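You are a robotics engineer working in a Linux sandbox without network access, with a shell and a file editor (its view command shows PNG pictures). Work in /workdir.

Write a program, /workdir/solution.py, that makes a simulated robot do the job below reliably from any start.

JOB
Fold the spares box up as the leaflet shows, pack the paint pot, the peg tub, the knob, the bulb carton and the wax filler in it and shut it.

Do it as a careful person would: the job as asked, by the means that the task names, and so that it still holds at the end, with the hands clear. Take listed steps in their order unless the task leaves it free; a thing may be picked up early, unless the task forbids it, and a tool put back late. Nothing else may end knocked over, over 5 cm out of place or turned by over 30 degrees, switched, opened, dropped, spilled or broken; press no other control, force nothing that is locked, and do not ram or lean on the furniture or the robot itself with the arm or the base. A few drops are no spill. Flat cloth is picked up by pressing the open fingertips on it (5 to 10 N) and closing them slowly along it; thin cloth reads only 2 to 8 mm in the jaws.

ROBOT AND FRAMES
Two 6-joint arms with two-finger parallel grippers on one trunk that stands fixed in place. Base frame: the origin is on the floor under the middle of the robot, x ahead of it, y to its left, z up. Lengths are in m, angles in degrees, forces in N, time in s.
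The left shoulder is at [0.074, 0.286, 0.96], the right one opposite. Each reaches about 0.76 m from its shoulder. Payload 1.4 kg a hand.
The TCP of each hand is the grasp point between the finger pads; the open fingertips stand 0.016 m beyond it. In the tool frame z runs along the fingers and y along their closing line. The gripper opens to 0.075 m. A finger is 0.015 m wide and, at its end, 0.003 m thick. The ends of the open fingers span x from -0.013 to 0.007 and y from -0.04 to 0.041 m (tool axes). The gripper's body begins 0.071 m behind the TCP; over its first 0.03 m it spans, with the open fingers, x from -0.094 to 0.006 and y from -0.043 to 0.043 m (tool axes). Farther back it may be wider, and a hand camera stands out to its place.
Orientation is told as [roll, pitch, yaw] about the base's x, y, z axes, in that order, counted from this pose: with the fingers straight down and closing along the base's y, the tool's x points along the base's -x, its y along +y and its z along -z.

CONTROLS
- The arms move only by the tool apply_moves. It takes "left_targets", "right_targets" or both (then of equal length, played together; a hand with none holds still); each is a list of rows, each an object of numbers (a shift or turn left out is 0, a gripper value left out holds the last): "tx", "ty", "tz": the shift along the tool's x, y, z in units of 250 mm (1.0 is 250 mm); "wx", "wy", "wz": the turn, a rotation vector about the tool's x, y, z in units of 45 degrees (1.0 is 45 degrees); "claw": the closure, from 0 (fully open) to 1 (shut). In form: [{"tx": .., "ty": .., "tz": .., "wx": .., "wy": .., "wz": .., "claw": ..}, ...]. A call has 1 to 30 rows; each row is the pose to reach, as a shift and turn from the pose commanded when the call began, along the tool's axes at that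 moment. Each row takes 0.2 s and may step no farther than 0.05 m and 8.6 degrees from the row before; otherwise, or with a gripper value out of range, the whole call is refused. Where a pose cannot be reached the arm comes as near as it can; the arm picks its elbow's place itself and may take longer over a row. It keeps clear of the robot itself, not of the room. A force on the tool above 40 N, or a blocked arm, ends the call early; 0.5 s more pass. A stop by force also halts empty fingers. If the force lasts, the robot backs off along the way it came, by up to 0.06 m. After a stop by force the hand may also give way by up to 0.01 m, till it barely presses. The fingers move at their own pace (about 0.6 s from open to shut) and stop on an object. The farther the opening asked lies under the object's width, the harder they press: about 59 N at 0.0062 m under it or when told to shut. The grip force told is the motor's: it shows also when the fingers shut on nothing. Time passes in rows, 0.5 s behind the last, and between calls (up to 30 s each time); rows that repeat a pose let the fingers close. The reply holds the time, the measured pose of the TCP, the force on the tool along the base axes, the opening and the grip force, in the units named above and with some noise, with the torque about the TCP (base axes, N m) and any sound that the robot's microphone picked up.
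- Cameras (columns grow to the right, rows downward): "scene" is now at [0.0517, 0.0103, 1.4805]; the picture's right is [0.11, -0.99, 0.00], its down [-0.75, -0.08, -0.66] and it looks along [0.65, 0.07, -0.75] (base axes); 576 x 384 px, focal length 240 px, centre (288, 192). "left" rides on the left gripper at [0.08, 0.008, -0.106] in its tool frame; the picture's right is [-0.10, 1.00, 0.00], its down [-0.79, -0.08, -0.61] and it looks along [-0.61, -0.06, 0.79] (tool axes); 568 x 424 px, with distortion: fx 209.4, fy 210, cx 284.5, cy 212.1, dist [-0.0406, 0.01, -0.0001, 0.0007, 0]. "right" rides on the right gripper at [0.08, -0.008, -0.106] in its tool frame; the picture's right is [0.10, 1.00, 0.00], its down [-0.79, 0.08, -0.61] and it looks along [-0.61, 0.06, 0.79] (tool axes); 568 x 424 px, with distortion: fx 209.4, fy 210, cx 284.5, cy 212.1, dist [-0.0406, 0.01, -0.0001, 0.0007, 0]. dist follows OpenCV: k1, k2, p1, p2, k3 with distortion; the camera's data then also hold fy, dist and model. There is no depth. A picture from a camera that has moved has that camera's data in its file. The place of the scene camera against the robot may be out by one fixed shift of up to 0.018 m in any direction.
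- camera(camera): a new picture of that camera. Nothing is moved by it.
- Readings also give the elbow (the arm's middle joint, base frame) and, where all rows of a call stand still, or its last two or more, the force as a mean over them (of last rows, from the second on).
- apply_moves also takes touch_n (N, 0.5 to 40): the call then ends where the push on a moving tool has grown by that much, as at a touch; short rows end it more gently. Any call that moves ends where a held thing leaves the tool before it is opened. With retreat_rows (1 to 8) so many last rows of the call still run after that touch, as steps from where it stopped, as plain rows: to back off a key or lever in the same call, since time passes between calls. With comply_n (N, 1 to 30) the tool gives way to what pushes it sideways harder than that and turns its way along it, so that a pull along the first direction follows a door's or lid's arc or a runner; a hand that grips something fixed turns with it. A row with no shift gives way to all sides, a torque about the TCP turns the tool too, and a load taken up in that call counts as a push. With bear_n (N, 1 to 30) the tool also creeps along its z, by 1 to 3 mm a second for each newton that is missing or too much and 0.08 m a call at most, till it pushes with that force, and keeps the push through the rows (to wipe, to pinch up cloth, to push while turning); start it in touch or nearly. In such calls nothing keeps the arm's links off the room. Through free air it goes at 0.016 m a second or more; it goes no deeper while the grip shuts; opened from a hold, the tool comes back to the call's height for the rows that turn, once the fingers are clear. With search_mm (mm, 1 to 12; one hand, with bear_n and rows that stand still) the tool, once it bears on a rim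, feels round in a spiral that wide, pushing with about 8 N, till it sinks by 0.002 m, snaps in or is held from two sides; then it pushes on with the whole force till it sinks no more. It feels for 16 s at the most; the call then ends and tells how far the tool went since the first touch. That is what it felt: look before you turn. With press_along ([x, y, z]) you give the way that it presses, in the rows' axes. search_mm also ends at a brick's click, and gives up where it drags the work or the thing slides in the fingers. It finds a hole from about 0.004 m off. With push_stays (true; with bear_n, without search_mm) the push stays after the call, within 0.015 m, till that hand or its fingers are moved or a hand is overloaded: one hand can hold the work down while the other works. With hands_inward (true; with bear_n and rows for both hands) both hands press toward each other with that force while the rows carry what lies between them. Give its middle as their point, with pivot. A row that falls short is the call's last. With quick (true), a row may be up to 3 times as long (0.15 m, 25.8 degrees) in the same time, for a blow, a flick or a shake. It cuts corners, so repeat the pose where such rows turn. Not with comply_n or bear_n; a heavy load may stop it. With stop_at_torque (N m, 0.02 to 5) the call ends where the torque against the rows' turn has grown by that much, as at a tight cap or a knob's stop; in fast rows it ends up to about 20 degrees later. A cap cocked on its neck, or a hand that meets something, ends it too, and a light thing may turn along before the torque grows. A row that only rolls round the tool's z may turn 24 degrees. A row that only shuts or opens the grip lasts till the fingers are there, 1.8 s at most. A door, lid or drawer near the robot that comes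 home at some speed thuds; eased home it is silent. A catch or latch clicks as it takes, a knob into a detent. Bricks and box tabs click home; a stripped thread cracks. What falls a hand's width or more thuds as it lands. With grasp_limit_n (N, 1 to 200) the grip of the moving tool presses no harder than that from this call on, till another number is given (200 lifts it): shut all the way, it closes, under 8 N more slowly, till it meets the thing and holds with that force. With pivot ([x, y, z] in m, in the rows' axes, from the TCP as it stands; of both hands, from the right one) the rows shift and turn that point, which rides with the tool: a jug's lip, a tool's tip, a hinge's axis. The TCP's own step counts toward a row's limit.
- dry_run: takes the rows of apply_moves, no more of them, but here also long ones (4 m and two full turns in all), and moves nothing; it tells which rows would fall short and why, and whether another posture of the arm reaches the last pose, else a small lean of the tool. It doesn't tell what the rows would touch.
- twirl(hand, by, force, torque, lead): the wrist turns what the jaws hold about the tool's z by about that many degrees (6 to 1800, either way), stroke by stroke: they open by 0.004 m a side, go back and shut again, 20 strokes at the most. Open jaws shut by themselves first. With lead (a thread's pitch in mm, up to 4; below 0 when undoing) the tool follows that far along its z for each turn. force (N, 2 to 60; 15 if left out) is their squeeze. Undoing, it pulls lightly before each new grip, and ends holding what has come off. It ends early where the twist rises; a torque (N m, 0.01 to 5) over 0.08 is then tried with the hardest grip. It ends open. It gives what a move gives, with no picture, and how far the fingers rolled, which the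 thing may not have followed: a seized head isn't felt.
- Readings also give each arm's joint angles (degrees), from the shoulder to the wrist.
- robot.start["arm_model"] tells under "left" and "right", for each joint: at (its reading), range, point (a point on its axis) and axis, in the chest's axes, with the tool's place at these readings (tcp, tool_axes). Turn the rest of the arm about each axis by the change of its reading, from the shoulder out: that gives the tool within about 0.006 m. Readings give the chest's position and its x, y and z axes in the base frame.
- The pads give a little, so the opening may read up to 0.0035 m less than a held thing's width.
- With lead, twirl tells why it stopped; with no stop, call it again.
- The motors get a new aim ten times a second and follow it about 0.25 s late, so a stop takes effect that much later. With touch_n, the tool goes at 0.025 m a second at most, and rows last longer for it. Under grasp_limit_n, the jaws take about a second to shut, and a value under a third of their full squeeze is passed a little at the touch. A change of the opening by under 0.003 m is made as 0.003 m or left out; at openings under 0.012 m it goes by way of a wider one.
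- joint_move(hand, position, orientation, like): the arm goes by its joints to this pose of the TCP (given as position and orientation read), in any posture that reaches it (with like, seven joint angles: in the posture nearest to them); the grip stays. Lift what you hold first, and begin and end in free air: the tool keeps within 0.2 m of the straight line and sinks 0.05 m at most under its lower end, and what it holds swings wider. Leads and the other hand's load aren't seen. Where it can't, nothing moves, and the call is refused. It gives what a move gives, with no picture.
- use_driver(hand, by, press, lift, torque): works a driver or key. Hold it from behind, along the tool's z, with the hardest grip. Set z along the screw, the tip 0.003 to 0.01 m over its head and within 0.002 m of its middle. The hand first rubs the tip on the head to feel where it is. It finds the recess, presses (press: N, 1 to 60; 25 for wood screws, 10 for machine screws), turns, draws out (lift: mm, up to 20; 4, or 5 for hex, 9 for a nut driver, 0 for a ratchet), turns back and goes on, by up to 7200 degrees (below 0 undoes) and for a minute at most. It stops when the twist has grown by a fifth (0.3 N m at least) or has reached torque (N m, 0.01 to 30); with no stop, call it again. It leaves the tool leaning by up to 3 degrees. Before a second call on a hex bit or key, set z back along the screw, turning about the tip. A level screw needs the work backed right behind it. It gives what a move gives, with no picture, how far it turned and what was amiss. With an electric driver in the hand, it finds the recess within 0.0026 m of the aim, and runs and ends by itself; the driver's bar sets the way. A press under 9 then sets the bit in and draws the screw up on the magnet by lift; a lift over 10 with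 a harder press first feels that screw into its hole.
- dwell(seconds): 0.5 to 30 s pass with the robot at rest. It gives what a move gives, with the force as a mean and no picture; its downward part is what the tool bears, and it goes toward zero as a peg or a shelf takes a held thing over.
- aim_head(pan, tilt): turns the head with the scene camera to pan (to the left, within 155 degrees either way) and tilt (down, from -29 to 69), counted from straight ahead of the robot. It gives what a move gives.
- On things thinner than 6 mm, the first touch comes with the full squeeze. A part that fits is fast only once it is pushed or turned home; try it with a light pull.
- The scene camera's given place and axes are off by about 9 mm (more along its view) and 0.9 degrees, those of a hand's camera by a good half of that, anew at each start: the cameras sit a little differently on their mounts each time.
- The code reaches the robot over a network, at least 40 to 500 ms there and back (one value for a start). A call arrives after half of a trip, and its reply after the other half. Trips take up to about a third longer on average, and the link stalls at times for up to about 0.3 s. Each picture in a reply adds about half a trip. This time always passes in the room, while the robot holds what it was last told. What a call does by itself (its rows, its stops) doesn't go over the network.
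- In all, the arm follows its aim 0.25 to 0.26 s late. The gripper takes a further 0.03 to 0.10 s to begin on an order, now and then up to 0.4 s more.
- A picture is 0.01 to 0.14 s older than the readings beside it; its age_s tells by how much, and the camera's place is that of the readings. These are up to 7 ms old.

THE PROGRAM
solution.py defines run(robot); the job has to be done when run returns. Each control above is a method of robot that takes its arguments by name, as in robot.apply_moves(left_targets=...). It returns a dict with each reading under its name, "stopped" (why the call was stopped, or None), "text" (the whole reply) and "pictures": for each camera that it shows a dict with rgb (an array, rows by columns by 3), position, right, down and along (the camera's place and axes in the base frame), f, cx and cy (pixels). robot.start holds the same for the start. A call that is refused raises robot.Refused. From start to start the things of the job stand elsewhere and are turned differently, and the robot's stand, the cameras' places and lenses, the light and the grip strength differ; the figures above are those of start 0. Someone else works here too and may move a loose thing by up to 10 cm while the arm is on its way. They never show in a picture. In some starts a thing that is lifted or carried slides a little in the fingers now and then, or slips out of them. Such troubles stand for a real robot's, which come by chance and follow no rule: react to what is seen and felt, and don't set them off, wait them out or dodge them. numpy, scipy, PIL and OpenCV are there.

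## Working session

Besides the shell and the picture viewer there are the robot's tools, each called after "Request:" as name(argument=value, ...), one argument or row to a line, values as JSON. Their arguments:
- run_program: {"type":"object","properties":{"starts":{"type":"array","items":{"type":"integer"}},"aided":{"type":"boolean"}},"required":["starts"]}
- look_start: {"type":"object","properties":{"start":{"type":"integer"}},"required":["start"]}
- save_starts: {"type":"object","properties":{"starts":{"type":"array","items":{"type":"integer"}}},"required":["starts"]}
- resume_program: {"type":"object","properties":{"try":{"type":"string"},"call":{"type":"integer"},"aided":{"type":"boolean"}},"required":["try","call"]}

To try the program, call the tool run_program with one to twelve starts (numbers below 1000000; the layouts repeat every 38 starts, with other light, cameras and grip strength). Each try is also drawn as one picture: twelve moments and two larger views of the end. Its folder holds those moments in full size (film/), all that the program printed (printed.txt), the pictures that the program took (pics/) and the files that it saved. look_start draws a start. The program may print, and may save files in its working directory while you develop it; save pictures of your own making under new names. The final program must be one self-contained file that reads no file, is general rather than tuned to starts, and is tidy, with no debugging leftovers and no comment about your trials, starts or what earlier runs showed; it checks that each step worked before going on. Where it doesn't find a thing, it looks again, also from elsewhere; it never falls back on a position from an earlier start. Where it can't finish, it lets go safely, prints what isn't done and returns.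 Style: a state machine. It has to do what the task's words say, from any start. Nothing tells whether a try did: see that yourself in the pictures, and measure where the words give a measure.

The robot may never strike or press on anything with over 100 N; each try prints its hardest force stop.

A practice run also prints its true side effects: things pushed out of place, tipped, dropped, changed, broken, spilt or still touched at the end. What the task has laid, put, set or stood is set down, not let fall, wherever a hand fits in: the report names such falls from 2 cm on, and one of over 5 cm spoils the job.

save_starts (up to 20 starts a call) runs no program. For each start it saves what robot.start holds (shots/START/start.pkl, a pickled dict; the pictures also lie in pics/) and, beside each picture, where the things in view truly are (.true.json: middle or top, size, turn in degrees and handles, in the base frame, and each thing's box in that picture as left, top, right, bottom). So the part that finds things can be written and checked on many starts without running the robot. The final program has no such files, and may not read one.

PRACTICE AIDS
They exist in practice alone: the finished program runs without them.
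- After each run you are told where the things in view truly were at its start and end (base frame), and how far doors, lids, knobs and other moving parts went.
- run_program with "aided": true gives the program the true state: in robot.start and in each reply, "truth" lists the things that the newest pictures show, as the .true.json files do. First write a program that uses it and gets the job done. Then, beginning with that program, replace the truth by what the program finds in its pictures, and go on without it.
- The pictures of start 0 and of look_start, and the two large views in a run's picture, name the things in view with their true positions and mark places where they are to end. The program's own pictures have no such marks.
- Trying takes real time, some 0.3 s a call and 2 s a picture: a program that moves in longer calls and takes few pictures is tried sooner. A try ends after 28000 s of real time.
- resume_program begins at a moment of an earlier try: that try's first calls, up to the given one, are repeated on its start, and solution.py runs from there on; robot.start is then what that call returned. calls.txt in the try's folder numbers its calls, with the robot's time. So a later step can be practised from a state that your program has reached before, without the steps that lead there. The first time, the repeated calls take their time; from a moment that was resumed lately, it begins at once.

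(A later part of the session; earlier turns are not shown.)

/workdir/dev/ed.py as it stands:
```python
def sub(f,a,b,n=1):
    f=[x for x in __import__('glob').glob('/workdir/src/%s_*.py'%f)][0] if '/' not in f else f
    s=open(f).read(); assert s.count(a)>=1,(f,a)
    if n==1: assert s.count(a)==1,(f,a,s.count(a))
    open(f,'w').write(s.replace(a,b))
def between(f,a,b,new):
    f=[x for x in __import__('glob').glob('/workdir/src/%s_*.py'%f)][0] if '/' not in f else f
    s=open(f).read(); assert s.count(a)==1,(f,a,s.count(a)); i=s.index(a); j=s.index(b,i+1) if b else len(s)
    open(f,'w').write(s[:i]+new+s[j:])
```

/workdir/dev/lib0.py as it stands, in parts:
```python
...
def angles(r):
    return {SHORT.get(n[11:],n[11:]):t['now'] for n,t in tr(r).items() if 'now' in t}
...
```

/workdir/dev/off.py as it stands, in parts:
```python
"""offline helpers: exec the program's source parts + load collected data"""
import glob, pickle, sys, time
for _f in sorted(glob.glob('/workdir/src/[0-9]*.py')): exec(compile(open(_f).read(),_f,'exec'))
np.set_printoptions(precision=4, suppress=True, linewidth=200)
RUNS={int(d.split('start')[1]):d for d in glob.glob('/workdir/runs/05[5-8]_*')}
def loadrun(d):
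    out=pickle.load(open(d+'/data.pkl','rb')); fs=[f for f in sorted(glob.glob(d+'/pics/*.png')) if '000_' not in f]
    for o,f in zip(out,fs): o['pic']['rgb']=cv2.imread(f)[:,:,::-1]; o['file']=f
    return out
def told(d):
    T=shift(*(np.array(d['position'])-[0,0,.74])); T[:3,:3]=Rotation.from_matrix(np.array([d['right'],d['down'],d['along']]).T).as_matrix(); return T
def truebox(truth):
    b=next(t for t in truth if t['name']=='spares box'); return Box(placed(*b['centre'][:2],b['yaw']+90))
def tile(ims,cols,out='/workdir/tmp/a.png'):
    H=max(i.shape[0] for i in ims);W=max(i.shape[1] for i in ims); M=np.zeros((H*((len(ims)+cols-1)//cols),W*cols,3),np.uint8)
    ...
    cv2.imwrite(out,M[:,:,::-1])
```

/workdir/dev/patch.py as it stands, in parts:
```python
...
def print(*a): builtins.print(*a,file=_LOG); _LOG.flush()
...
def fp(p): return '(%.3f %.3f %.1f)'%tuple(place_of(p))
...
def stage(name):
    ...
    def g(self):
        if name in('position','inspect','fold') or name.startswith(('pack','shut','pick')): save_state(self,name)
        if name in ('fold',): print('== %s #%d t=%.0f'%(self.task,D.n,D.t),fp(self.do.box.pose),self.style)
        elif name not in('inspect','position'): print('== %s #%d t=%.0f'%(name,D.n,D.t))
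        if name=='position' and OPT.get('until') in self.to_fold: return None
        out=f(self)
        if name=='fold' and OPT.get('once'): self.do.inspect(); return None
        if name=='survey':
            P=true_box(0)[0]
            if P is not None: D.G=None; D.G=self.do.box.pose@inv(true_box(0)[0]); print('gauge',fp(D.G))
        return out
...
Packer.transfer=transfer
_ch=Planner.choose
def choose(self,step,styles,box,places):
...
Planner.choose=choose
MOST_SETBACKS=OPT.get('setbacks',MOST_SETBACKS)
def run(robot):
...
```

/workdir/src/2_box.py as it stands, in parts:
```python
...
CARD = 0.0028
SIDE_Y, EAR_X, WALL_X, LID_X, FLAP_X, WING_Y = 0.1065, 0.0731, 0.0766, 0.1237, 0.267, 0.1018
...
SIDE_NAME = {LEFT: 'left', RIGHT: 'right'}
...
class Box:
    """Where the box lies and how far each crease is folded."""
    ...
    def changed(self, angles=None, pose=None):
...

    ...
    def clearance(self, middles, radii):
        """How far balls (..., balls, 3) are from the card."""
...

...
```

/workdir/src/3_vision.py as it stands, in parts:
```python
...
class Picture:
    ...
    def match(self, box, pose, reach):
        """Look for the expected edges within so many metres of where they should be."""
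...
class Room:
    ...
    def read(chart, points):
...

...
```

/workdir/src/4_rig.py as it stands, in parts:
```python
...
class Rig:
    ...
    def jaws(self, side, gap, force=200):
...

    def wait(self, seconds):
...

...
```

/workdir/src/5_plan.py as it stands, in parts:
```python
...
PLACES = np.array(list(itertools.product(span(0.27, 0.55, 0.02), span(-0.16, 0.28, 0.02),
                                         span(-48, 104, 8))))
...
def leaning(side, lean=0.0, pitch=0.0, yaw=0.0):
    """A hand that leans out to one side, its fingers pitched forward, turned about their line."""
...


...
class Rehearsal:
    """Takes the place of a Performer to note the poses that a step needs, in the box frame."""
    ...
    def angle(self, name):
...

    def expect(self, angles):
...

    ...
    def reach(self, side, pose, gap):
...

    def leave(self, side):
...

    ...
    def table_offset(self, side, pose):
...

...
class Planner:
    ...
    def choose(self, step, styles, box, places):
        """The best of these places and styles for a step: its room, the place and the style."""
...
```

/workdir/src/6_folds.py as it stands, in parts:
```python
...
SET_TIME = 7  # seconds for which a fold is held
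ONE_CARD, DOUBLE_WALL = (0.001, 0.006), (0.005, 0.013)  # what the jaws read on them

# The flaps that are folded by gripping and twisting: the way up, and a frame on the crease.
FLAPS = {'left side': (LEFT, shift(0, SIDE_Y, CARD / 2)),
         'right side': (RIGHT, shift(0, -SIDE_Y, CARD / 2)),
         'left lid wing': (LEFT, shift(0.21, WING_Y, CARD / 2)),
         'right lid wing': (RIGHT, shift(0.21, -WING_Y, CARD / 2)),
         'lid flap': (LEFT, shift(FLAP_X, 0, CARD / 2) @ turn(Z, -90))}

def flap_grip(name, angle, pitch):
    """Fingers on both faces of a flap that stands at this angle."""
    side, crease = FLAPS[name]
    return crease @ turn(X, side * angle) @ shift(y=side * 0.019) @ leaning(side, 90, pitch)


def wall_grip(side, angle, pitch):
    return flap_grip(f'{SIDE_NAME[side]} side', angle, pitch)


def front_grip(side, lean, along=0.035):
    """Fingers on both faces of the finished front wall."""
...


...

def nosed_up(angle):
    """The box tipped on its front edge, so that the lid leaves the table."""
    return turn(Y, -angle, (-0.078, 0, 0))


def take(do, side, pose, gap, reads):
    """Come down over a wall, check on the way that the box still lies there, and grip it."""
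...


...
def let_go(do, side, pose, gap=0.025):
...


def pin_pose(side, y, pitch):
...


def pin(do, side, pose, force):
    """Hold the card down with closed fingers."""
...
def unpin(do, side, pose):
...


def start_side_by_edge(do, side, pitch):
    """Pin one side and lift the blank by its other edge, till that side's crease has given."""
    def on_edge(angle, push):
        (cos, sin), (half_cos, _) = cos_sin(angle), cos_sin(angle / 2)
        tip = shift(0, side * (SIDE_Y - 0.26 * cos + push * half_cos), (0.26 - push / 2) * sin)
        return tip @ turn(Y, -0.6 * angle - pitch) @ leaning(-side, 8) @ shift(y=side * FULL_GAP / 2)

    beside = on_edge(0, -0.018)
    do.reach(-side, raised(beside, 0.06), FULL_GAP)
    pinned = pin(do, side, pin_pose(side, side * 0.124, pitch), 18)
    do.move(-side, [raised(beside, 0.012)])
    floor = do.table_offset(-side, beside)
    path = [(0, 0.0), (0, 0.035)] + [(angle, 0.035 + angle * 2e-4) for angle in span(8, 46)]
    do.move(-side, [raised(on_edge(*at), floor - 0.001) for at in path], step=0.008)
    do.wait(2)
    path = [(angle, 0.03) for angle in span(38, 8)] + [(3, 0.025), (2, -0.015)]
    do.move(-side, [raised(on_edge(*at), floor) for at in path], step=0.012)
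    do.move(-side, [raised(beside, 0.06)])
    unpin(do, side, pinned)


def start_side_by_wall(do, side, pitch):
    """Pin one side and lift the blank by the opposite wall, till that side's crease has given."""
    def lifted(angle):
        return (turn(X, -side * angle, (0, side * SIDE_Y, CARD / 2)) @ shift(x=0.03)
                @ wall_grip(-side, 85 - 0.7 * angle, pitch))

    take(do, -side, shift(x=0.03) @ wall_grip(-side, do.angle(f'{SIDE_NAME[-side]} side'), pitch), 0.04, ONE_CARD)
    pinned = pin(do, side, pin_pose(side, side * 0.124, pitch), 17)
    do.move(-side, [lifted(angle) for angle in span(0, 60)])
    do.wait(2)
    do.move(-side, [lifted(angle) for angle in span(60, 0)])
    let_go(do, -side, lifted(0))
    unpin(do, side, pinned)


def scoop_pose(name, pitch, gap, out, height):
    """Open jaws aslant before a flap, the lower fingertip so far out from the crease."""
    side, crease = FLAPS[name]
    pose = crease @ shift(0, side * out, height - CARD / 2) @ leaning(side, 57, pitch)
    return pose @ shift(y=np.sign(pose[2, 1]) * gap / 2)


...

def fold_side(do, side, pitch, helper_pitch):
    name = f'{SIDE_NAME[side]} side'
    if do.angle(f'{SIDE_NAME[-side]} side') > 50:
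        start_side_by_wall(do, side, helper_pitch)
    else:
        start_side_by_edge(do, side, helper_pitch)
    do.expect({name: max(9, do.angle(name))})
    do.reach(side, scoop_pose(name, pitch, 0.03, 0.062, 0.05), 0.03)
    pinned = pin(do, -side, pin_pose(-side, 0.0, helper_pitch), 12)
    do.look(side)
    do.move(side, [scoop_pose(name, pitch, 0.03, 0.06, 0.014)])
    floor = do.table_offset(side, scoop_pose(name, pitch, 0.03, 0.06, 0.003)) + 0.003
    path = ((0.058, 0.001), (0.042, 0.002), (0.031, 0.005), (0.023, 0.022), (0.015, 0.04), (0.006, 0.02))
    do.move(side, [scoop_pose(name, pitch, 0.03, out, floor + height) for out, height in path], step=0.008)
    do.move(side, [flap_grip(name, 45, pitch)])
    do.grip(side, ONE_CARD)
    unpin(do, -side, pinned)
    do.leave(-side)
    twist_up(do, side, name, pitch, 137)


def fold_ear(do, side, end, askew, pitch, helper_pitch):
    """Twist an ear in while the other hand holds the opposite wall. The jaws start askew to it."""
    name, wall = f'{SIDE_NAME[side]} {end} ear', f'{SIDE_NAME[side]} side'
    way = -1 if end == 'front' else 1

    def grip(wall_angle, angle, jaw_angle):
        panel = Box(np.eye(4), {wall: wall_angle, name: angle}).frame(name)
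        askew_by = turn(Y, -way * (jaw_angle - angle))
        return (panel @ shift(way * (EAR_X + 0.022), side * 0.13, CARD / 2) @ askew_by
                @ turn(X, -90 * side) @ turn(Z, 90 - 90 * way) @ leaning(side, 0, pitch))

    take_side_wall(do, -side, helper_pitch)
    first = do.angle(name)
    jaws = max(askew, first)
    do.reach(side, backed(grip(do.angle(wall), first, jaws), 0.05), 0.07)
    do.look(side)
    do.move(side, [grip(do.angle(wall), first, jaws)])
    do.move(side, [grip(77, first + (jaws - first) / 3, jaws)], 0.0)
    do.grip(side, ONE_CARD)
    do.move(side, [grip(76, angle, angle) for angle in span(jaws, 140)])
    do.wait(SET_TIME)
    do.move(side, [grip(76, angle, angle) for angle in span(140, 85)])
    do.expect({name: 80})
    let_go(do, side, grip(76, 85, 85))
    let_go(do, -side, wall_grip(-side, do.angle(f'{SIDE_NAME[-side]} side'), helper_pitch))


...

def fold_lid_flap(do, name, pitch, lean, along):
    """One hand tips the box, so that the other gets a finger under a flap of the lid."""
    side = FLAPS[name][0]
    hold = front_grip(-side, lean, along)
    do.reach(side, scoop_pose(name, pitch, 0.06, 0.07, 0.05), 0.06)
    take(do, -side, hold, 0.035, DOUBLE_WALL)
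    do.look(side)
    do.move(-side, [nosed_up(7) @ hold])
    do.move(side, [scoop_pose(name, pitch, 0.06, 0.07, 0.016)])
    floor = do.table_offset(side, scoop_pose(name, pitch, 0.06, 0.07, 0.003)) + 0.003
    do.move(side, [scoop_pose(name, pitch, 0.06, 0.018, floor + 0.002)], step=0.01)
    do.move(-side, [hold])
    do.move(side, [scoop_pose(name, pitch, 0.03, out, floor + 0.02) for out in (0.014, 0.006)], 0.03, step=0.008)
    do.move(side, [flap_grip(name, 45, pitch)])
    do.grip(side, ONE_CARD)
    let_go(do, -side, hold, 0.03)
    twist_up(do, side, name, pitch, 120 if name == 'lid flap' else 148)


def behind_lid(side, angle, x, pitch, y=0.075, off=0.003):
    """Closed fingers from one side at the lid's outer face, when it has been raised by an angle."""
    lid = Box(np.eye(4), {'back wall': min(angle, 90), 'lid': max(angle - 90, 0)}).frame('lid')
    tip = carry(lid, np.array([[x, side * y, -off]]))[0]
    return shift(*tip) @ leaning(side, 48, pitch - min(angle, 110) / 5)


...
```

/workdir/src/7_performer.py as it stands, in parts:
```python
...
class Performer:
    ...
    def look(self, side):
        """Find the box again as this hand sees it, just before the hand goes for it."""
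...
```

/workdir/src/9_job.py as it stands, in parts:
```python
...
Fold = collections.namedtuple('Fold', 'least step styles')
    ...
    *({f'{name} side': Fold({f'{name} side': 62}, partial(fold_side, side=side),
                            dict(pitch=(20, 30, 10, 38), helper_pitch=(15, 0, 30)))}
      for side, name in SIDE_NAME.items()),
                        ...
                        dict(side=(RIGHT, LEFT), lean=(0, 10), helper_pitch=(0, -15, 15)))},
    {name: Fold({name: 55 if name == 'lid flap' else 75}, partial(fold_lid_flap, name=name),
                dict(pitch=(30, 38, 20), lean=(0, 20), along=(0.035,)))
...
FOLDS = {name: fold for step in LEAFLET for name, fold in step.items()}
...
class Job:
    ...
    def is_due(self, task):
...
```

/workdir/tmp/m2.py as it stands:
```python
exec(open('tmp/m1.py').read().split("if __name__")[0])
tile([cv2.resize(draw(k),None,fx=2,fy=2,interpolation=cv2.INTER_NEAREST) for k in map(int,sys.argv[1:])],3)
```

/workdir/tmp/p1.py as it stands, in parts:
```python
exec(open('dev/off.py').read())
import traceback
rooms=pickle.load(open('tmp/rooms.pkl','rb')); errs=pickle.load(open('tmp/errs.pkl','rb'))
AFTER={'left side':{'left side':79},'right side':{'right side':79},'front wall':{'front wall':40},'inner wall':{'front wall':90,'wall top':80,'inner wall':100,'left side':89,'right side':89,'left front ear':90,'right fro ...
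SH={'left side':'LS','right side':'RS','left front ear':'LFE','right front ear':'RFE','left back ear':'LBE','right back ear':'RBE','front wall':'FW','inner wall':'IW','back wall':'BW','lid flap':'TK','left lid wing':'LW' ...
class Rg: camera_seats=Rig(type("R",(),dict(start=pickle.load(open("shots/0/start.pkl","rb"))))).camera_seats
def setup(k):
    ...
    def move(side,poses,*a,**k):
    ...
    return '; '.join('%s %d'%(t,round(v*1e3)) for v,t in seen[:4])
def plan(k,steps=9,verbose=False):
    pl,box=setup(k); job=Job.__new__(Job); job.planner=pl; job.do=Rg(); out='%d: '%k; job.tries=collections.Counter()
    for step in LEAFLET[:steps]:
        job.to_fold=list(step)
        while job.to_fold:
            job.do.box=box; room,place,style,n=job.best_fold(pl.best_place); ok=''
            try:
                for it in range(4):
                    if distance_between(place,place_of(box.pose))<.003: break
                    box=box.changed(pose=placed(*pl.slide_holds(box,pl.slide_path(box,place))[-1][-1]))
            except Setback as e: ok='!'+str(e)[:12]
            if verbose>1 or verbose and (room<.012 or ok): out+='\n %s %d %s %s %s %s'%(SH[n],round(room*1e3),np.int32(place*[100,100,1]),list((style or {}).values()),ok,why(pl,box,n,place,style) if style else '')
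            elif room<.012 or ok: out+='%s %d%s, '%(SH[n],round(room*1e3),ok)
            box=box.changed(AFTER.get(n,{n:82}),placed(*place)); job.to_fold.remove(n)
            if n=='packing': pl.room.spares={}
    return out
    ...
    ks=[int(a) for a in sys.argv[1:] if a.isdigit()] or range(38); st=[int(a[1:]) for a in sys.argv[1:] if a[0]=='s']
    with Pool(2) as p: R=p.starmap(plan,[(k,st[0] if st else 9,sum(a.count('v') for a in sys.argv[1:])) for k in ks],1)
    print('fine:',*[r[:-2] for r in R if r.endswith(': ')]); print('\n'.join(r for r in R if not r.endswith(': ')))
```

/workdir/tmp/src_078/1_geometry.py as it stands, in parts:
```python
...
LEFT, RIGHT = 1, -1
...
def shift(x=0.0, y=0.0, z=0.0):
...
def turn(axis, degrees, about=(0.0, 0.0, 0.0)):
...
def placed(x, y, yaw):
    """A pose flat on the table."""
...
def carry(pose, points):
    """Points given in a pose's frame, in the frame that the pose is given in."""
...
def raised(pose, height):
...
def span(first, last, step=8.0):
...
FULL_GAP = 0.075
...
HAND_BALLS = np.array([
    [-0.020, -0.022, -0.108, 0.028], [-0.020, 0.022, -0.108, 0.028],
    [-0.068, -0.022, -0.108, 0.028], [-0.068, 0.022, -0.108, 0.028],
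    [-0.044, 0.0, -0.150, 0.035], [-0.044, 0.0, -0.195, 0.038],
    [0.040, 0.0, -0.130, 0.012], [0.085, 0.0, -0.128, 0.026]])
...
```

View /workdir/tmp/a.png

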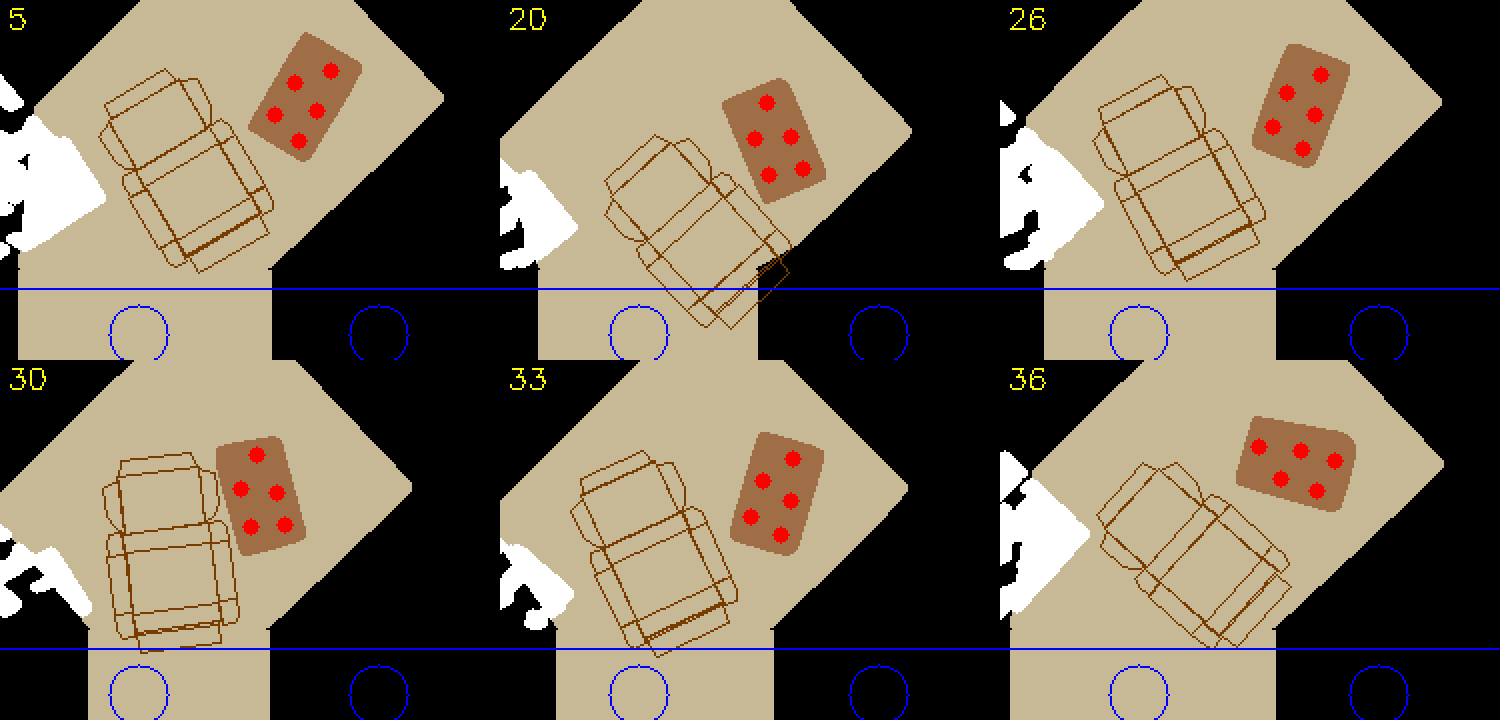

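```bash
cd /workdir; python3 - <<'E'
exec(open('dev/ed.py').read())
sub('6','''def start_side_by_edge(do, side, pitch):''','''def start_side_by_edge(do, side, pitch, along):''')
sub('6',"tip = shift(0, side * (SIDE_Y","tip = shift(along, side * (SIDE_Y")
sub('6',"pinned = pin(do, side, pin_pose(side, side * 0.124, pitch), 18)","pinned = pin(do, side, pin_pose(side, side * 0.124, 15), 18)")
sub('6',"pinned = pin(do, side, pin_pose(side, side * 0.124, pitch), 17)","pinned = pin(do, side, pin_pose(side, side * 0.124, 15), 17)")
sub('6','def start_side_by_wall(do, side, pitch):','def start_side_by_wall(do, side, pitch, along):')
sub('6','shift(x=0.03)','shift(along)',2)
sub('6','def fold_side(do, side, pitch, helper_pitch):','def fold_side(do, side, pitch, along, helper_pitch, helper_along):')
sub('6','(do, side, helper_pitch)\n    else','(do, side, helper_pitch, helper_along)\n    else')
sub('6','start_side_by_edge(do, side, helper_pitch)','start_side_by_edge(do, side, helper_pitch, helper_along)')
sub('6','pin(do, -side, pin_pose(-side, 0.0, helper_pitch), 12)','pin(do, -side, shift(helper_along) @ pin_pose(-side, 0.0, helper_pitch + 5), 12)')
between('6','def flap_grip','def wall_grip','''def flap_grip(name, angle, pitch, along=0.0):
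    """Fingers on both faces of a flap that stands at this angle."""
    side, crease = FLAPS[name]
    return crease @ turn(X, side * angle) @ shift(along, side * 0.019) @ leaning(side, 90, pitch)


''')
between('6','def scoop_pose','def fold_ear','''def scoop_pose(name, pitch, along, gap, out, height):
    """Open jaws aslant before a flap, the lower fingertip so far out from the crease."""
    side, crease = FLAPS[name]
    pose = crease @ shift(along, side * out, height - CARD / 2) @ leaning(side, 57, pitch)
    return pose @ shift(y=np.sign(pose[2, 1]) * gap / 2)


def twist_up(do, side, name, grip, top):
    """Fold a gripped flap right over, which presses the rest of the box on the table."""
    do.move(side, [grip(angle) for angle in span(45, top)])
    do.wait(SET_TIME)
    do.move(side, [grip(angle) for angle in span(top, 88)])
    do.expect({name: 0.69 * top - 15})
    do.jaws(side, 0.025)
    do.move(side, [raised(grip(88), 0.055)])


def fold_side(do, side, pitch, along, helper_pitch, helper_along):
    name = f'{SIDE_NAME[side]} side'
    scoop, grip = partial(scoop_pose, name, pitch, along, 0.03), partial(flap_grip, name, pitch=pitch, along=along)
    start = start_side_by_wall if do.angle(f'{SIDE_NAME[-side]} side') > 50 else start_side_by_edge
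    start(do, side, helper_pitch, helper_along)
    do.expect({name: max(9, do.angle(name))})
    do.reach(side, scoop(0.062, 0.05), 0.03)
    pinned = pin(do, -side, shift(helper_along) @ pin_pose(-side, 0.0, helper_pitch + 5), 12)
    do.look(side)
    do.move(side, [scoop(0.06, 0.014)])
    floor = do.table_offset(side, scoop(0.06, 0.003)) + 0.003
    path = ((0.058, 0.001), (0.042, 0.002), (0.031, 0.005), (0.023, 0.022), (0.015, 0.04), (0.006, 0.02))
    do.move(side, [scoop(out, floor + height) for out, height in path], step=0.008)
    do.move(side, [grip(45)])
    do.grip(side, ONE_CARD)
    unpin(do, -side, pinned)
    do.leave(-side)
    twist_up(do, side, name, grip, 137)


''')
sub('6',"scoop_pose(name, pitch, 0.06,","scoop_pose(name, pitch, 0.0, 0.06,",2)
sub('6',"scoop_pose(name, pitch, 0.03,","scoop_pose(name, pitch, 0.0, 0.03,",2)
sub('6',"twist_up(do, side, name, pitch, 120","twist_up(do, side, name, partial(flap_grip, name, pitch=pitch), 120")
sub('9','dict(pitch=(20, 30, 10, 38), helper_pitch=(15, 0, 30))','dict(pitch=(20, 30, 8, 38, -5), along=(0, -0.04, 0.04),\n                                 helper_pitch=(15, 30, 0), helper_along=(0, 0.035, -0.045))')
E
time OMP_NUM_THREADS=1 python3 tmp/p1.py s2 vv 3 5 12 20 22 23 26 30 33 37
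```

```text
fine:
3: 
 LS 28 [40 18  8] [20, 0, 15, 0]  L fold_sid:149 trunk 42; R start_si:100 room 42; box 48; R start_si:97 far 48
 RS 12 [39 14 16] [30, -0.04, 15, 0]  R fold_sid:149 room 12; R twist_up:129 far 17; L start_si:113 j4 18; R twist_up:129 trunk 19
5: 
 LS 8 [44 14 28] [20, 0, 15, 0]  L fold_sid:146 room 8; L fold_sid:146 trunk 9; R start_si:101 far 11; R start_si:94 room 11
 RS 25 [40 14 16] [38, 0, 30, 0.035]  L take:50 trunk 25; R fold_sid:149 room 27; R twist_up:129 far 29
12: 
 LS 27 [43 24  8] [20, 0, 30, 0]  R start_si:100 room 27; R start_si:97 far 35
 RS 11 [39 21 22] [38, -0.04, 15, 0]  R fold_sid:149 room 11; R twist_up:129 far 12
20: 
 LS -3 [43 19 30] [30, 0, 30, 0]  L fold_sid:149 trunk -3; L fold_sid:143 room -3; R start_si:100 room -2; box 5
 RS 3 [35 15 18] [30, -0.04, 15, 0.035]  R twist_up:129 trunk 3; R fold_sid:149 room 4; box 5; R twist_up:129 far 7
22: 
 LS 28 [40 18  8] [20, 0, 15, 0]  L fold_sid:149 trunk 38; R unpin:81 trunk 43; R start_si:94 room 45; R start_si:97 far 46
 RS 11 [40 17 16] [38, -0.04, 15, 0]  R fold_sid:149 room 11; R twist_up:129 far 13; R twist_up:129 trunk 14
23: 
 LS 28 [40  5 -8] [20, 0, 15, 0]  R start_si:94 room 32
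 RS 8 [38  3 -8] [30, 0, 15, 0]  R fold_sid:149 trunk 8; R fold_sid:149 room 9; L start_si:113 j4 15
26: 
 LS 3 [45 16 36] [20, 0, 30, 0]  R start_si:94 room 3; L fold_sid:143 room 5; L fold_sid:149 trunk 6
 RS 27 [40 16 16] [38, -0.04, 15, 0]  R fold_sid:149 room 27; R twist_up:129 far 29; L take:50 room 29
30: 
 LS -5 [51 23 10] [20, 0.04, 30, -0.045]  box -5; R start_si:97 room -5; L fold_sid:143 room -4
 RS 6 [36 20 20] [38, -0.04, 15, 0.035]  R twist_up:129 trunk 6; R fold_sid:149 room 9; R twist_up:129 far 11
33: 
 LS 10 [46 23  0] [20, 0.04, 30, -0.045]  L fold_sid:143 room 10; R start_si:97 far 13; box 15; R start_si:97 room 16
 RS 5 [33 23 36] [30, -0.04, 0, 0.035]  L start_si:113 j4 5; R fold_sid:149 room 6; R twist_up:129 far 8; R twist_up:129 trunk 8
37: 
 LS 28 [40  6 -8] [20, 0, 15, 0]  R start_si:100 room 36; R unpin:81 trunk 44
 RS 15 [44  3  8] [20, 0, 30, 0]  box 15; R fold_sid:149 room 15; L start_si:113 j4 16
real	0m58.481s
user	1m47.240s
sys	0m5.351s
```

```bash
cd /workdir; grep -l "right side" runs/06*/log.txt runs/059*/log.txt; for r in 061 062; do dev/lg $r | grep -n "== \|RS=\|LS=" | cut -c1-140 | head -42; done
```

```text
runs/061_start14/log.txt
runs/059_start1/log.txt
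2:== survey #0 t=0
4:== calibrate #4 t=10
13:== left side #60 t=109 (0.426 0.038 16.5) {'pitch': 20, 'helper_pitch': 15}
19:  #75 move start_side:37 R lag[  1 -53  -5] g75 F[ 0 -8  2] (0.420 0.061 16.7) tilt 39 LS=38 FW=1 BW=11 RS=8
20:  #78 move start_side:40 R lag[ 0  1 -1] g75 F[0 0 0] (0.427 0.039 16.9) tilt 2 LS=2 BW=-0 RS=1
22:  #82 move unpin:20 L lag[-4  2  2] g0 F[-3  1  3] (0.432 0.033 16.2) tilt 2 LS=3
23:  #84 move unpin:21 L lag[-1 -1 -2] g0 F[0 0 0]   LS=10
30:  #100 move fold_side:89 L lag[ -3  11 -11] g30 F[-1  2 -1]   LS=32
31:  #102 move fold_side:90 L lag[-3  1 -1] g30 F[-1  0 -2]   LS=25
32:  #104 grip fold_side:91 L lag[-3  0  1] g2 F[-1  0  0]   LS=44
35:  #111 move twist_up:68 L lag[ 0 -4  3] g2 F[-2  2  2] (0.435 0.031 15.8)  LS=135 LFE=-1 LW=1
36:  #114 move twist_up:70 L lag[-1  1  2] g2 F[ 1 -1  2] (0.431 0.033 15.4)  LS=89 LBE=-1
37:  #117 move twist_up:73 L lag[-3  1 -3] g25 F[ 0  0 -1]   LS=80
43:  #132 move let_go:2 L lag[-4 -2 -1] g25 F[ 0  0 -2] (0.389 0.075 7.0)  LS=78
45:== right side #136 t=210 (0.389 0.074 6.8) {'pitch': 30, 'helper_pitch': 15}
49: look #146 (0.389 0.073 7.1) err 2 1 0.1  LS=78(-5) 
52:  #152 move start_side:52 L lag[-1 10  0] g2 F[-5  3 -3] (0.395 0.027 7.7) tilt 55 LS=51 BW=13 RS=43
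53:  #155 move start_side:54 L lag[-1  0  1] g2 F[1 0 0] (0.388 0.074 7.6) tilt 1 LS=85 BW=-0 RS=0
54:  #158 move let_go:2 L lag[-2  2 -3] g25 F[ 2  0 -1]  tilt 1 LS=80
55:  #161 move unpin:20 R lag[-1  1  3] g0 F[3 0 1] (0.392 0.079 8.7)  RW=1 RS=3
56:  #163 move unpin:21 R lag[ 1  1 -3] g0 F[ 1  1 -1]   RS=8
63:  #179 move fold_side:89 R lag[ -1 -12 -13] g30 F[ 0 -2  0]   RS=31
64:  #181 move fold_side:90 R lag[-3  1  0] g30 F[ 0  0 -2]   RS=27
65:  #183 grip fold_side:91 R lag[-2  0  0] g2 F[0 0 0]   RS=44
68:  #190 move twist_up:68 R lag[0 4 2] g2 F[-2 -4  1] (0.396 0.083 8.7)  RS=135 RFE=-1
69:  #193 move twist_up:70 R lag[0 2 2] g2 F[1 1 1] (0.393 0.080 9.3)  RBE=-1 RS=88
70:  #196 move twist_up:73 R lag[-1  0 -4] g25 F[ 1  1 -1]   RS=79
72:== left back ear #200 t=291 (0.393 0.080 9.1) {'askew': 45, 'pitch': -10, 'helper_pitch': 20}
78:  #214 move fold_ear:14 L lag[ 2 -8  7] g2 F[0 0 0] (0.393 0.085 9.3)  LS=74 LBE=44 RS=78
80:  #218 move fold_ear:16 L lag[-1 -1  3] g2 F[-1 -1  0] (0.395 0.086 8.4)  LS=76 LBE=138
85:== right front ear #232 t=328 (0.393 0.084 9.1) {'askew': 45, 'pitch': 0, 'helper_pitch': 20}
91:  #246 move fold_ear:14 R lag[5 4 1] g2 F[0 0 0] (0.393 0.081 9.3)  RS=74 RFE=44
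98:== left front ear #264 t=368 (0.393 0.083 9.1) {'askew': 45, 'pitch': 10, 'helper_pitch': 20}
104:  #278 move fold_ear:14 L lag[  4 -10   5] g2 F[0 0 0] (0.397 0.085 9.0)  LS=74 LFE=45
106:  #282 move fold_ear:16 L lag[ 2 -3  3] g2 F[0 0 0] (0.394 0.085 9.8)  LS=76 LFE=138
117:== right back ear #311 t=426 (0.398 0.079 0.5) {'askew': 45, 'pitch': 0, 'helper_pitch': 20}
123:  #325 move fold_ear:14 R lag[0 6 7] g2 F[-1  0  1] (0.401 0.076 0.7) tilt 1 LS=74 RBE=45
125:  #329 move fold_ear:16 R lag[1 0 3] g2 F[0 1 2] (0.401 0.076 1.8)  RBE=139 RS=76
2:== front wall #344 t=466 (0.399 0.077 0.6) {'side': -1, 'slide': 0.09, 'pitch': -15}
3:  #353 move raise_fron:33 R lag[0 4 6] g2 F[0 0 3] (0.431 0.080 -4.3) tilt 83 RS=84 RFE=88 FW=81
4:  #356 move raise_fron:35 R lag[0 1 3] g2 F[0 0 2] (0.398 0.080 0.7) tilt 1 RS=75 RFE=81 FW=44
5: inspect #363 (0.398 0.080 0.7) err -1 -2 -0.1  LS=75 LFE=81 
9:== inner wall #378 t=514 (0.431 0.077 0.0) {'side': -1, 'lean': 10, 'helper_pitch': 0}
10:  #387 move roll_front:51 L lag[ 1 -1  2] g2 F[1 0 0]   LS=89 LFE=86
12:  #392 move roll_front:58 R lag[-7  0 18] g50 F[-1  0  6] (0.435 0.078 1.1)  RS=78 RFE=102 WT=48 IW=13
13:  #398 move roll_front:64 R lag[ 3  1 19] g50 F[ 0 -1  5]   RS=88 RFE=104 WT=79
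15:  #402 move roll_front:64 R lag[ 8  3 29] g36 F[-1 -2  9]   RS=92 RFE=98 WT=95 IW=13
19:  #409 move roll_front:64 R lag[10  6  9] g18 F[-1  0  3]   RS=90 WT=90 IW=72
22:== give_up #411 t=544
```

```bash
cd /workdir; python3 - <<'E'
exec(open('dev/ed.py').read())
between('6','def scoop_pose','def twist_up','''def scoop_pose(name, lean, pitch, gap, out, height, along=0.0):
    """Open jaws aslant before a flap, the lower fingertip so far out from the crease."""
    side, crease = FLAPS[name]
    pose = crease @ shift(along, side * out, height - CARD / 2) @ leaning(side, lean, pitch)
    return pose @ shift(y=np.sign(pose[2, 1]) * gap / 2)


''')
sub('6',"scoop, grip = partial(scoop_pose, name, pitch, along, 0.03), partial(flap_grip, name, pitch=pitch, along=along)","scoop = partial(scoop_pose, name, 42, pitch, 0.03, along=along)\n    grip = partial(flap_grip, name, pitch=pitch, along=along)")
sub('6',"scoop_pose(name, pitch, 0.0, ","scoop_pose(name, 57, pitch, ",2)
sub('6',"path = ((0.058, 0.001), (0.042, 0.002), (0.031, 0.005), (0.023, 0.022), (0.015, 0.04), (0.006, 0.02))","path = ((0.058, 0.002), (0.038, 0.002), (0.028, 0.008), (0.02, 0.022), (0.012, 0.034), (0.006, 0.02))")
sub('6',"    do.move(side, [grip(45)])\n    do.grip(side, ONE_CARD)\n    unpin","    do.move(side, [grip(48)])\n    do.grip(side, ONE_CARD)\n    unpin")
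sub('6',"span(45, top)","span(50, top)")
E
time OMP_NUM_THREADS=1 python3 tmp/p1.py s2 vv 3 5 12 20 22 23 26 30 33 37
```

```text
fine:
3: 
 LS 28 [40 18  8] [20, 0, 15, 0]  R start_si:100 room 42; L fold_sid:150 trunk 44; box 48; R start_si:97 far 48
 RS 22 [40 20 24] [38, -0.04, 15, 0]  L start_si:113 j4 22; box 23; R fold_sid:150 room 24; R twist_up:129 far 25
5: 
 LS 16 [44 14 24] [30, 0, 15, 0]  L fold_sid:144 room 16; box 17; R start_si:94 room 17; L fold_sid:147 trunk 18
 RS 28 [41 14 24] [30, -0.04, 30, 0.035]  R fold_sid:150 room 29; L take:50 trunk 32
12: 
 LS 27 [43 24  8] [20, 0, 30, 0]  R start_si:100 room 27; R start_si:97 far 35
 RS 20 [39 22 26] [38, -0.04, 15, 0.035]  R fold_sid:147 room 20; R twist_up:129 far 24; R twist_up:129 trunk 24; box 25
20: 
 LS 6 [45 22 40] [30, 0, 30, -0.045]  R start_si:100 room 6; L fold_sid:144 trunk 7; R start_si:101 far 11; L fold_sid:144 room 11
 RS 13 [36 22 30] [38, -0.04, 15, 0.035]  R fold_sid:150 room 13; R pin:74 far 14; L take:50 trunk 20
22: 
 LS 28 [40 18  8] [20, 0, 15, 0]  L fold_sid:150 trunk 40; R unpin:81 trunk 43; R start_si:94 room 45; R start_si:97 far 46
 RS 23 [36 17 22] [38, 0, 15, 0.035]  box 23; L start_si:113 j4 24; R twist_up:129 trunk 25; R twist_up:129 far 27
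23: 
 LS 28 [40  5 -8] [20, 0, 15, 0]  R start_si:94 room 32
 RS 23 [40  5 -8] [38, 0, 30, 0.035]  R fold_sid:147 room 23; R fold_sid:147 trunk 24
26: 
 LS 15 [43 15 28] [30, 0, 15, -0.045]  L fold_sid:144 trunk 15; L fold_sid:150 room 15; R start_si:97 room 21; box 23
 RS 27 [40 14 24] [30, -0.04, 15, 0]  L start_si:113 j4 27; R fold_sid:150 room 29; L take:50 trunk 34
30: 
 LS -2 [49 24  8] [20, 0.04, 30, -0.045]  L fold_sid:144 room -2; R start_si:100 room -2; box 5
 RS 8 [37 20 20] [38, -0.04, 15, 0.035]  R fold_sid:147 room 8; box 9; R twist_up:129 far 10; R twist_up:129 trunk 11
33: 
 LS 15 [46 23  2] [20, 0.04, 30, -0.045]  R start_si:94 room 15; R start_si:97 far 17; L fold_sid:144 room 17
 RS 13 [36 22 26] [38, -0.04, 15, 0.035]  R fold_sid:150 room 13; R twist_up:129 trunk 15; R twist_up:129 far 16
37: 
 LS 28 [40  6 -8] [20, 0, 15, 0]  R start_si:100 room 36; R unpin:81 trunk 44
 RS 27 [37  7  4] [30, 0.04, 30, 0.035]  L unpin:81 trunk 27; box 27; R fold_sid:150 room 28; R twist_up:129 far 34
real	0m43.784s
user	1m20.454s
sys	0m4.176s
```

```bash
cd /workdir; time OMP_NUM_THREADS=1 timeout 570 python3 tmp/p1.py v 0 1 3 5 7 12 15 17 19 20 23 30 31 33 36 37
```

```text
fine: 0 15 23 37
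1: 
 RW -20 [ 25 -18 -56] [] !there is no  
 BW 28 [36 12 16] [1, 20, 0, 0.04] !there is no  box 35; L raise_ba:292 room 39; R raise_ba:287 trunk 41
3: 
 RW -4 [34  4 34] [38, 0, 0.035]  R twist_up:129 far -4; box -3; R fold_lid:265 room -1; L fold_lid:259 trunk 1
5: 
 LW 10 [47 16 -2] [38, 20, 0.035]  L fold_lid:260 far 10; L fold_lid:256 room 12
 RW -6 [33  5 38] [38, 0, 0.035]  L fold_lid:259 trunk -6; R fold_lid:260 far -5; R fold_lid:260 room 0
7: 
 LW -6 [33  0 10] [38, 20, 0.035]  L twist_up:129 room -6; box -5; R fold_lid:259 trunk -4; L twist_up:129 far -3
12: 
 RW -11 [30  8 42] [38, 0, 0.035]  L fold_lid:259 trunk -11; R twist_up:129 far -5; R twist_up:129 trunk -3
17: 
 LW 11 [31  5 26] [38, 20, 0.035]  R fold_lid:259 trunk 11; L twist_up:129 j4 15; box 15
19: 
 RW -15 [27  7 42] [38, 0, 0.035]  L fold_lid:259 trunk -15; R twist_up:129 far -13
20: 
 LS 6 [45 22 40] [30, 0, 30, -0.045]  R start_si:100 room 6; L fold_sid:144 trunk 7; R start_si:101 far 11; L fold_sid:144 room 11
 RW -12 [28  6 40] [38, 0, 0.035]  L fold_lid:259 trunk -12; R fold_lid:265 room -12; R twist_up:129 far -8
30: 
 LS -2 [49 24  8] [20, 0.04, 30, -0.045]  L fold_sid:144 room -2; R start_si:100 room -2; box 5
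 RS 8 [37 20 20] [38, -0.04, 15, 0.035]  R fold_sid:147 room 8; box 9; R twist_up:129 far 10; R twist_up:129 trunk 11
 RBE 2 [35 22  4] [45, 20, 20]  L let_go:62 trunk 2; L let_go:62 room 2; R fold_ear:177 far 3; box 5
 TK 9 [28  5 54] [38, 20, 0.035]  box 9; L fold_lid:256 room 9; R fold_lid:259 trunk 13
 RW -20 [ 25 -18 -56] []  
31: 
 RW 11 [34  0 20] [38, 0, 0.035]  R fold_lid:265 room 11; box 12; R twist_up:129 far 14; L fold_lid:259 trunk 14
33: 
 RW -13 [27  8 44] [38, 0, 0.035]  L fold_lid:263 trunk -13; R twist_up:129 far -10; R twist_up:129 trunk -6
36: 
 RW -20 [ 25 -18 -56] []  
real	3m27.221s
user	5m58.073s
sys	0m33.399s
```

```bash
cd /workdir; python3 - <<'E'
exec(open('dev/ed.py').read())
between('6','def twist_up','def fold_side','''def twist_up(do, side, name, grip, first, top):
    """Fold a gripped flap right over, which presses the rest of the box on the table."""
    last = min(88, 0.69 * top)
    do.move(side, [grip(angle) for angle in span(first, top)])
    do.wait(SET_TIME)
    do.move(side, [grip(angle) for angle in span(top, last)])
    do.expect({name: 0.69 * top - 15})
    do.jaws(side, 0.025)
    do.move(side, [raised(grip(last), 0.055)])


def fold_further(do, name, side, pitch):
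    """Take a flap that stands already, but not upright enough, and fold it right over."""
    grip, first = partial(flap_grip, name, pitch=pitch), np.clip(do.angle(name) + 10, 55, 90)
    take(do, side, grip(first), 0.05, ONE_CARD)
    twist_up(do, side, name, grip, first, FLAPS[name].over)


''')
sub('6',"twist_up(do, side, name, grip, 137)","twist_up(do, side, name, grip, 48, FLAPS[name].over)")
between('6','# The flaps that are folded','\n\ndef flap_grip','''# The flaps that are folded by gripping and twisting: the way up, how far, and a frame on the crease.
Flap = collections.namedtuple('Flap', 'side over crease')
FLAPS = {'left side': Flap(LEFT, 137, shift(0, SIDE_Y, CARD / 2)),
         'right side': Flap(RIGHT, 137, shift(0, -SIDE_Y, CARD / 2)),
         'left lid wing': Flap(LEFT, 148, shift(0.21, WING_Y, CARD / 2)),
         'right lid wing': Flap(RIGHT, 148, shift(0.21, -WING_Y, CARD / 2)),
         'lid flap': Flap(LEFT, 120, shift(FLAP_X, 0, CARD / 2) @ turn(Z, -90))}
''')
sub('6',"side, crease = FLAPS[name]","side, _, crease = FLAPS[name]",2)
between('6','def fold_lid_flap','def behind_lid','''def fold_lid_flap(do, name, pitch, lean, share):
    """One hand tips the box, so that the other gets a finger under a flap of the lid."""
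    side = FLAPS[name].side
    scoop, grip = partial(scoop_pose, name, 45, pitch), partial(flap_grip, name, pitch=pitch)
    hold = front_grip(-side, lean)
    do.reach(side, scoop(FULL_GAP, 0.075, 0.06), FULL_GAP)
    take(do, -side, hold, 0.035, DOUBLE_WALL)
    do.look(side)
    do.move(side, [scoop(FULL_GAP, 0.075, 0.018)])
    do.move(-side, [nosed_up(9 if name == 'lid flap' else 10.5) @ hold])
    do.move(side, [scoop(FULL_GAP, 0.018, 0.018)], step=0.012)
    do.move(-side, [hold])
    do.move(side, [scoop(0.03, out, 0.02) for out in (0.014, 0.006)], 0.03, step=0.008)
    do.move(side, [grip(45)])
    do.grip(side, ONE_CARD)
    let_go(do, -side, hold, 0.03)
    twist_up(do, side, name, grip, 45, 95 + share * (FLAPS[name].over - 95))


''')
between('9',"    {name: Fold({name: 55 if","    {'back wall'","""    {name: Fold({name: 35}, partial(fold_lid_flap, name=name),
                dict(pitch=(30, 38, 20), lean=(0, 20), share=(1, 0)))
     for name in ('lid flap', 'left lid wing', 'right lid wing')},
    {f'{name} further': Fold({name: 55 if name == 'lid flap' else 75}, partial(fold_further, name=name),
                dict(side=(LEFT, RIGHT), pitch=(30, 20, 38, 10)))
     for name in ('lid flap', 'left lid wing', 'right lid wing')},
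""")
sub('tmp/p1.py',"job.to_fold=list(step)","job.do.angle=lambda n:box.angles[n]; job.to_fold=[n for n in step if n=='packing' or job.is_due(n)]")
sub('tmp/p1.py',"box=box.changed(AFTER.get(n,{n:82}),placed(*place))","r=Rehearsal(box); style and FOLDS[n].step(r,**style); box=box.changed(r.box.angles if style else AFTER.get(n,{n:82}),placed(*place))")
sub('tmp/p1.py',"SH[n]","SH.get(n,n)",2)
sub('tmp/p1.py',"def plan(k,steps=9,verbose=False):\n    pl,box=setup(k);","""def plan(k,steps=99,verbose=False):
    pl,box=setup(k)
    if steps<0:
        box=box.changed(AFTER['inner wall']|{'left back ear':82,'right back ear':82},placed(*pl.choose(lambda do:0,{},box,PLACES)[1])); steps=99
    if 1:""")
sub('tmp/p1.py',"st[0] if st else 9","st[0] if st else 99")
E
time OMP_NUM_THREADS=1 timeout 570 python3 tmp/p1.py v s-1 1 3 5 7 12 17 19 20 30 31 33 36
```

```text
fine: 5 17 31 36
1: 
 RW -3 [34 10 22] [38, 0, 0]  L fold_lid:270 trunk -3; R twist_up:131 far -2
3: 
 RW 7 [35  9 24] [38, 0, 0]  R fold_lid:274 room 7; L fold_lid:270 trunk 7; R twist_up:131 far 7; box 12
7: 
 TK 16 [30  6 72] [30, 0, 1] !there is no  R fold_lid:270 trunk 16; R fold_lid:270 j6 17
12: 
 RW -2 [33 16 12] [38, 0, 0]  L fold_lid:270 trunk -2; R twist_up:131 far -1; R fold_lid:269 room 4; box 5
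19: 
 RW -5 [31 15 14] [38, 0, 0]  R fold_lid:269 room -5; R twist_up:131 far -5; L fold_lid:270 trunk -2
20: 
 RW -12 [29  7 38] [38, 0, 0]  L fold_lid:272 trunk -12; R fold_lid:274 room -9
30: 
 RW -20 [ 25 -18 -56] []  
33: 
 RW -5 [31 14 16] [38, 0, 0]  box -5; L fold_lid:270 trunk -5; R fold_lid:269 room -2
real	1m36.687s
user	2m45.207s
sys	0m17.418s
```

```bash
cd /workdir; python3 - <<'E'
exec(open('dev/ed.py').read())
sub('6','def fold_lid_flap(do, name, pitch, lean, share):','def fold_lid_flap(do, name, pitch, holder, share):')
sub('6','''    hold = front_grip(-side, lean)
    do.reach(side, scoop(FULL_GAP, 0.075, 0.06), FULL_GAP)
    take(do, -side, hold, 0.035, DOUBLE_WALL)''','''    hold, reads = tipping_hold(-side, *holder)
    do.reach(side, scoop(FULL_GAP, 0.075, 0.06), FULL_GAP)
    take(do, -side, hold, 0.035, reads)''')
sub('6','def nosed_up','''def tipping_hold(side, wall, slant):
    """A grip on the front wall or on this hand's side wall, and what the jaws should read."""
    if wall == 'front':
        return front_grip(side, slant), DOUBLE_WALL
    return shift(x=0.028) @ wall_grip(side, 89, slant), ONE_CARD


def nosed_up''')
sub('9',"lean=(0, 20), share=(1, 0)","holder=(('front', 0), ('front', 20), ('side', 5), ('side', -10)), share=(1, 0)")
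E
cat > tmp/c1.py <<'E'
exec(open('dev/off.py').read())
b=Box(np.eye(4),{'front wall':90,'wall top':80,'inner wall':100,'left side':89,'right side':89,'left front ear':90,'right front ear':90,'left back ear':82,'right back ear':82,'lid flap':68})
for al in (0,-.02,.02):
  for p in (10,20,30,38,45):
    print(al,p,[int(1e3*b.changed({'right lid wing':a}).clearance(carry(flap_grip('right lid wing',a,p,al),HAND_BALLS[:,:3]),HAND_BALLS[:,3])) for a in (45,70,95,120,135,148)])
E
python3 tmp/c1.py; time OMP_NUM_THREADS=1 timeout 570 python3 tmp/p1.py v s-1 1 3 12 19 20 30 33
```

```text
0 10 [62, 57, 56, 46, 21, 0]
0 20 [45, 33, 36, 29, 23, 19]
0 30 [28, 9, 14, 6, 3, 0]
0 38 [14, -7, -4, -8, -8, -8]
0 45 [2, -16, -17, -9, -8, -7]
-0.02 10 [59, 52, 56, 49, 33, 17]
-0.02 20 [44, 31, 36, 29, 25, 19]
-0.02 30 [30, 13, 14, 14, 13, 11]
-0.02 38 [14, -3, -4, 8, 9, 8]
-0.02 45 [2, -16, -17, 2, 7, -1]
0.02 10 [62, 57, 56, 42, 16, -10]
0.02 20 [51, 37, 36, 35, 26, 3]
0.02 30 [31, 15, 14, 8, 4, 2]
0.02 38 [16, -4, -4, -12, -16, -16]
0.02 45 [2, -14, -21, -25, -26, -27]
fine: 1 3 12 19 20
30: 
 RW 1 [28 17 14] [38, ('side', -10), 0]  R fold_lid:281 room 1; L fold_lid:277 trunk 1; R twist_up:138 far 5
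33: 
 RW 8 [30 10 36] [38, ('side', -10), 0]  R fold_lid:276 room 8; R twist_up:138 far 9; L fold_lid:277 trunk 9
real	0m56.409s
user	1m31.374s
sys	0m9.480s
```

```bash
cd /workdir; python3 - <<'E'
exec(open('dev/ed.py').read())
sub('6','shift(0.21, WING_Y','shift(0.19, WING_Y'); sub('6','shift(0.21, -WING_Y','shift(0.19, -WING_Y')
sub('6',"nosed_up(9 if name == 'lid flap' else 10.5)","nosed_up(8.5 if name == 'lid flap' else 11)")
between('dev/patch.py','_ch=Planner.choose','MOST_SETBACKS=','''_ch=Planner.best_place
def best_place(self,step,styles,box):
    r=_ch(self,step,styles,box)
    print('  choose',*getattr(step,'keywords',{}).values(),'room %.0f'%(r[0]*1e3),'(%.3f %.3f %.0f)'%tuple(r[1]),*(r[2] or {}).values())
    return r
Planner.best_place=best_place
''')
sub('dev/patch.py',"fp(self.do.box.pose),self.style)","fp(self.do.box.pose),*(self.style or {}).values())")
E
cat > dev/sm <<'E'
#!/usr/bin/env python3
"""dev/sm RUN: one summary per start"""
import sys,glob,re
S={'left side':'LS','right side':'RS','left front ear':'LFE','right front ear':'RFE','left back ear':'LBE','right back ear':'RBE','front wall':'FW','inner wall':'IW','back wall':'BW','lid flap':'TK','left lid wing':'LW','right lid wing':'RW','lid':'LID','pack':'P','recover':'~','survey':'sv','calibrate':'cal'}
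for d in sorted(glob.glob('/workdir/runs/%s*'%sys.argv[1]),key=lambda d:int(d.split('start')[1])):
    out=[]
    try: L=open(d+'/log.txt').read().split('\n')
    except Exception: print(d,'no log'); continue
    for i,l in enumerate(L):
        m=re.match(r'== (.*?) #(\d+)',l)
        if m and m[1] not in('recover','survey','calibrate'): out.append(S.get(m[1].replace(' further',''),m[1])+'+'*('further' in m[1]))
        elif l.startswith('Setback'): out.append('[%s]'%l[9:70].replace('the ','').rstrip('.'))
        elif l.startswith(('Not done','END','Done')) or 'Error' in l: out.append(l[:110])
    print(d.split('start')[1]+':',' '.join(out))
E
chmod +x dev/sm; dev/build truth=1 setbacks=4; (OMP_NUM_THREADS=1 python3 tmp/p1.py v > tmp/p1.out 2>&1 &)
```

```text
(no output)
```

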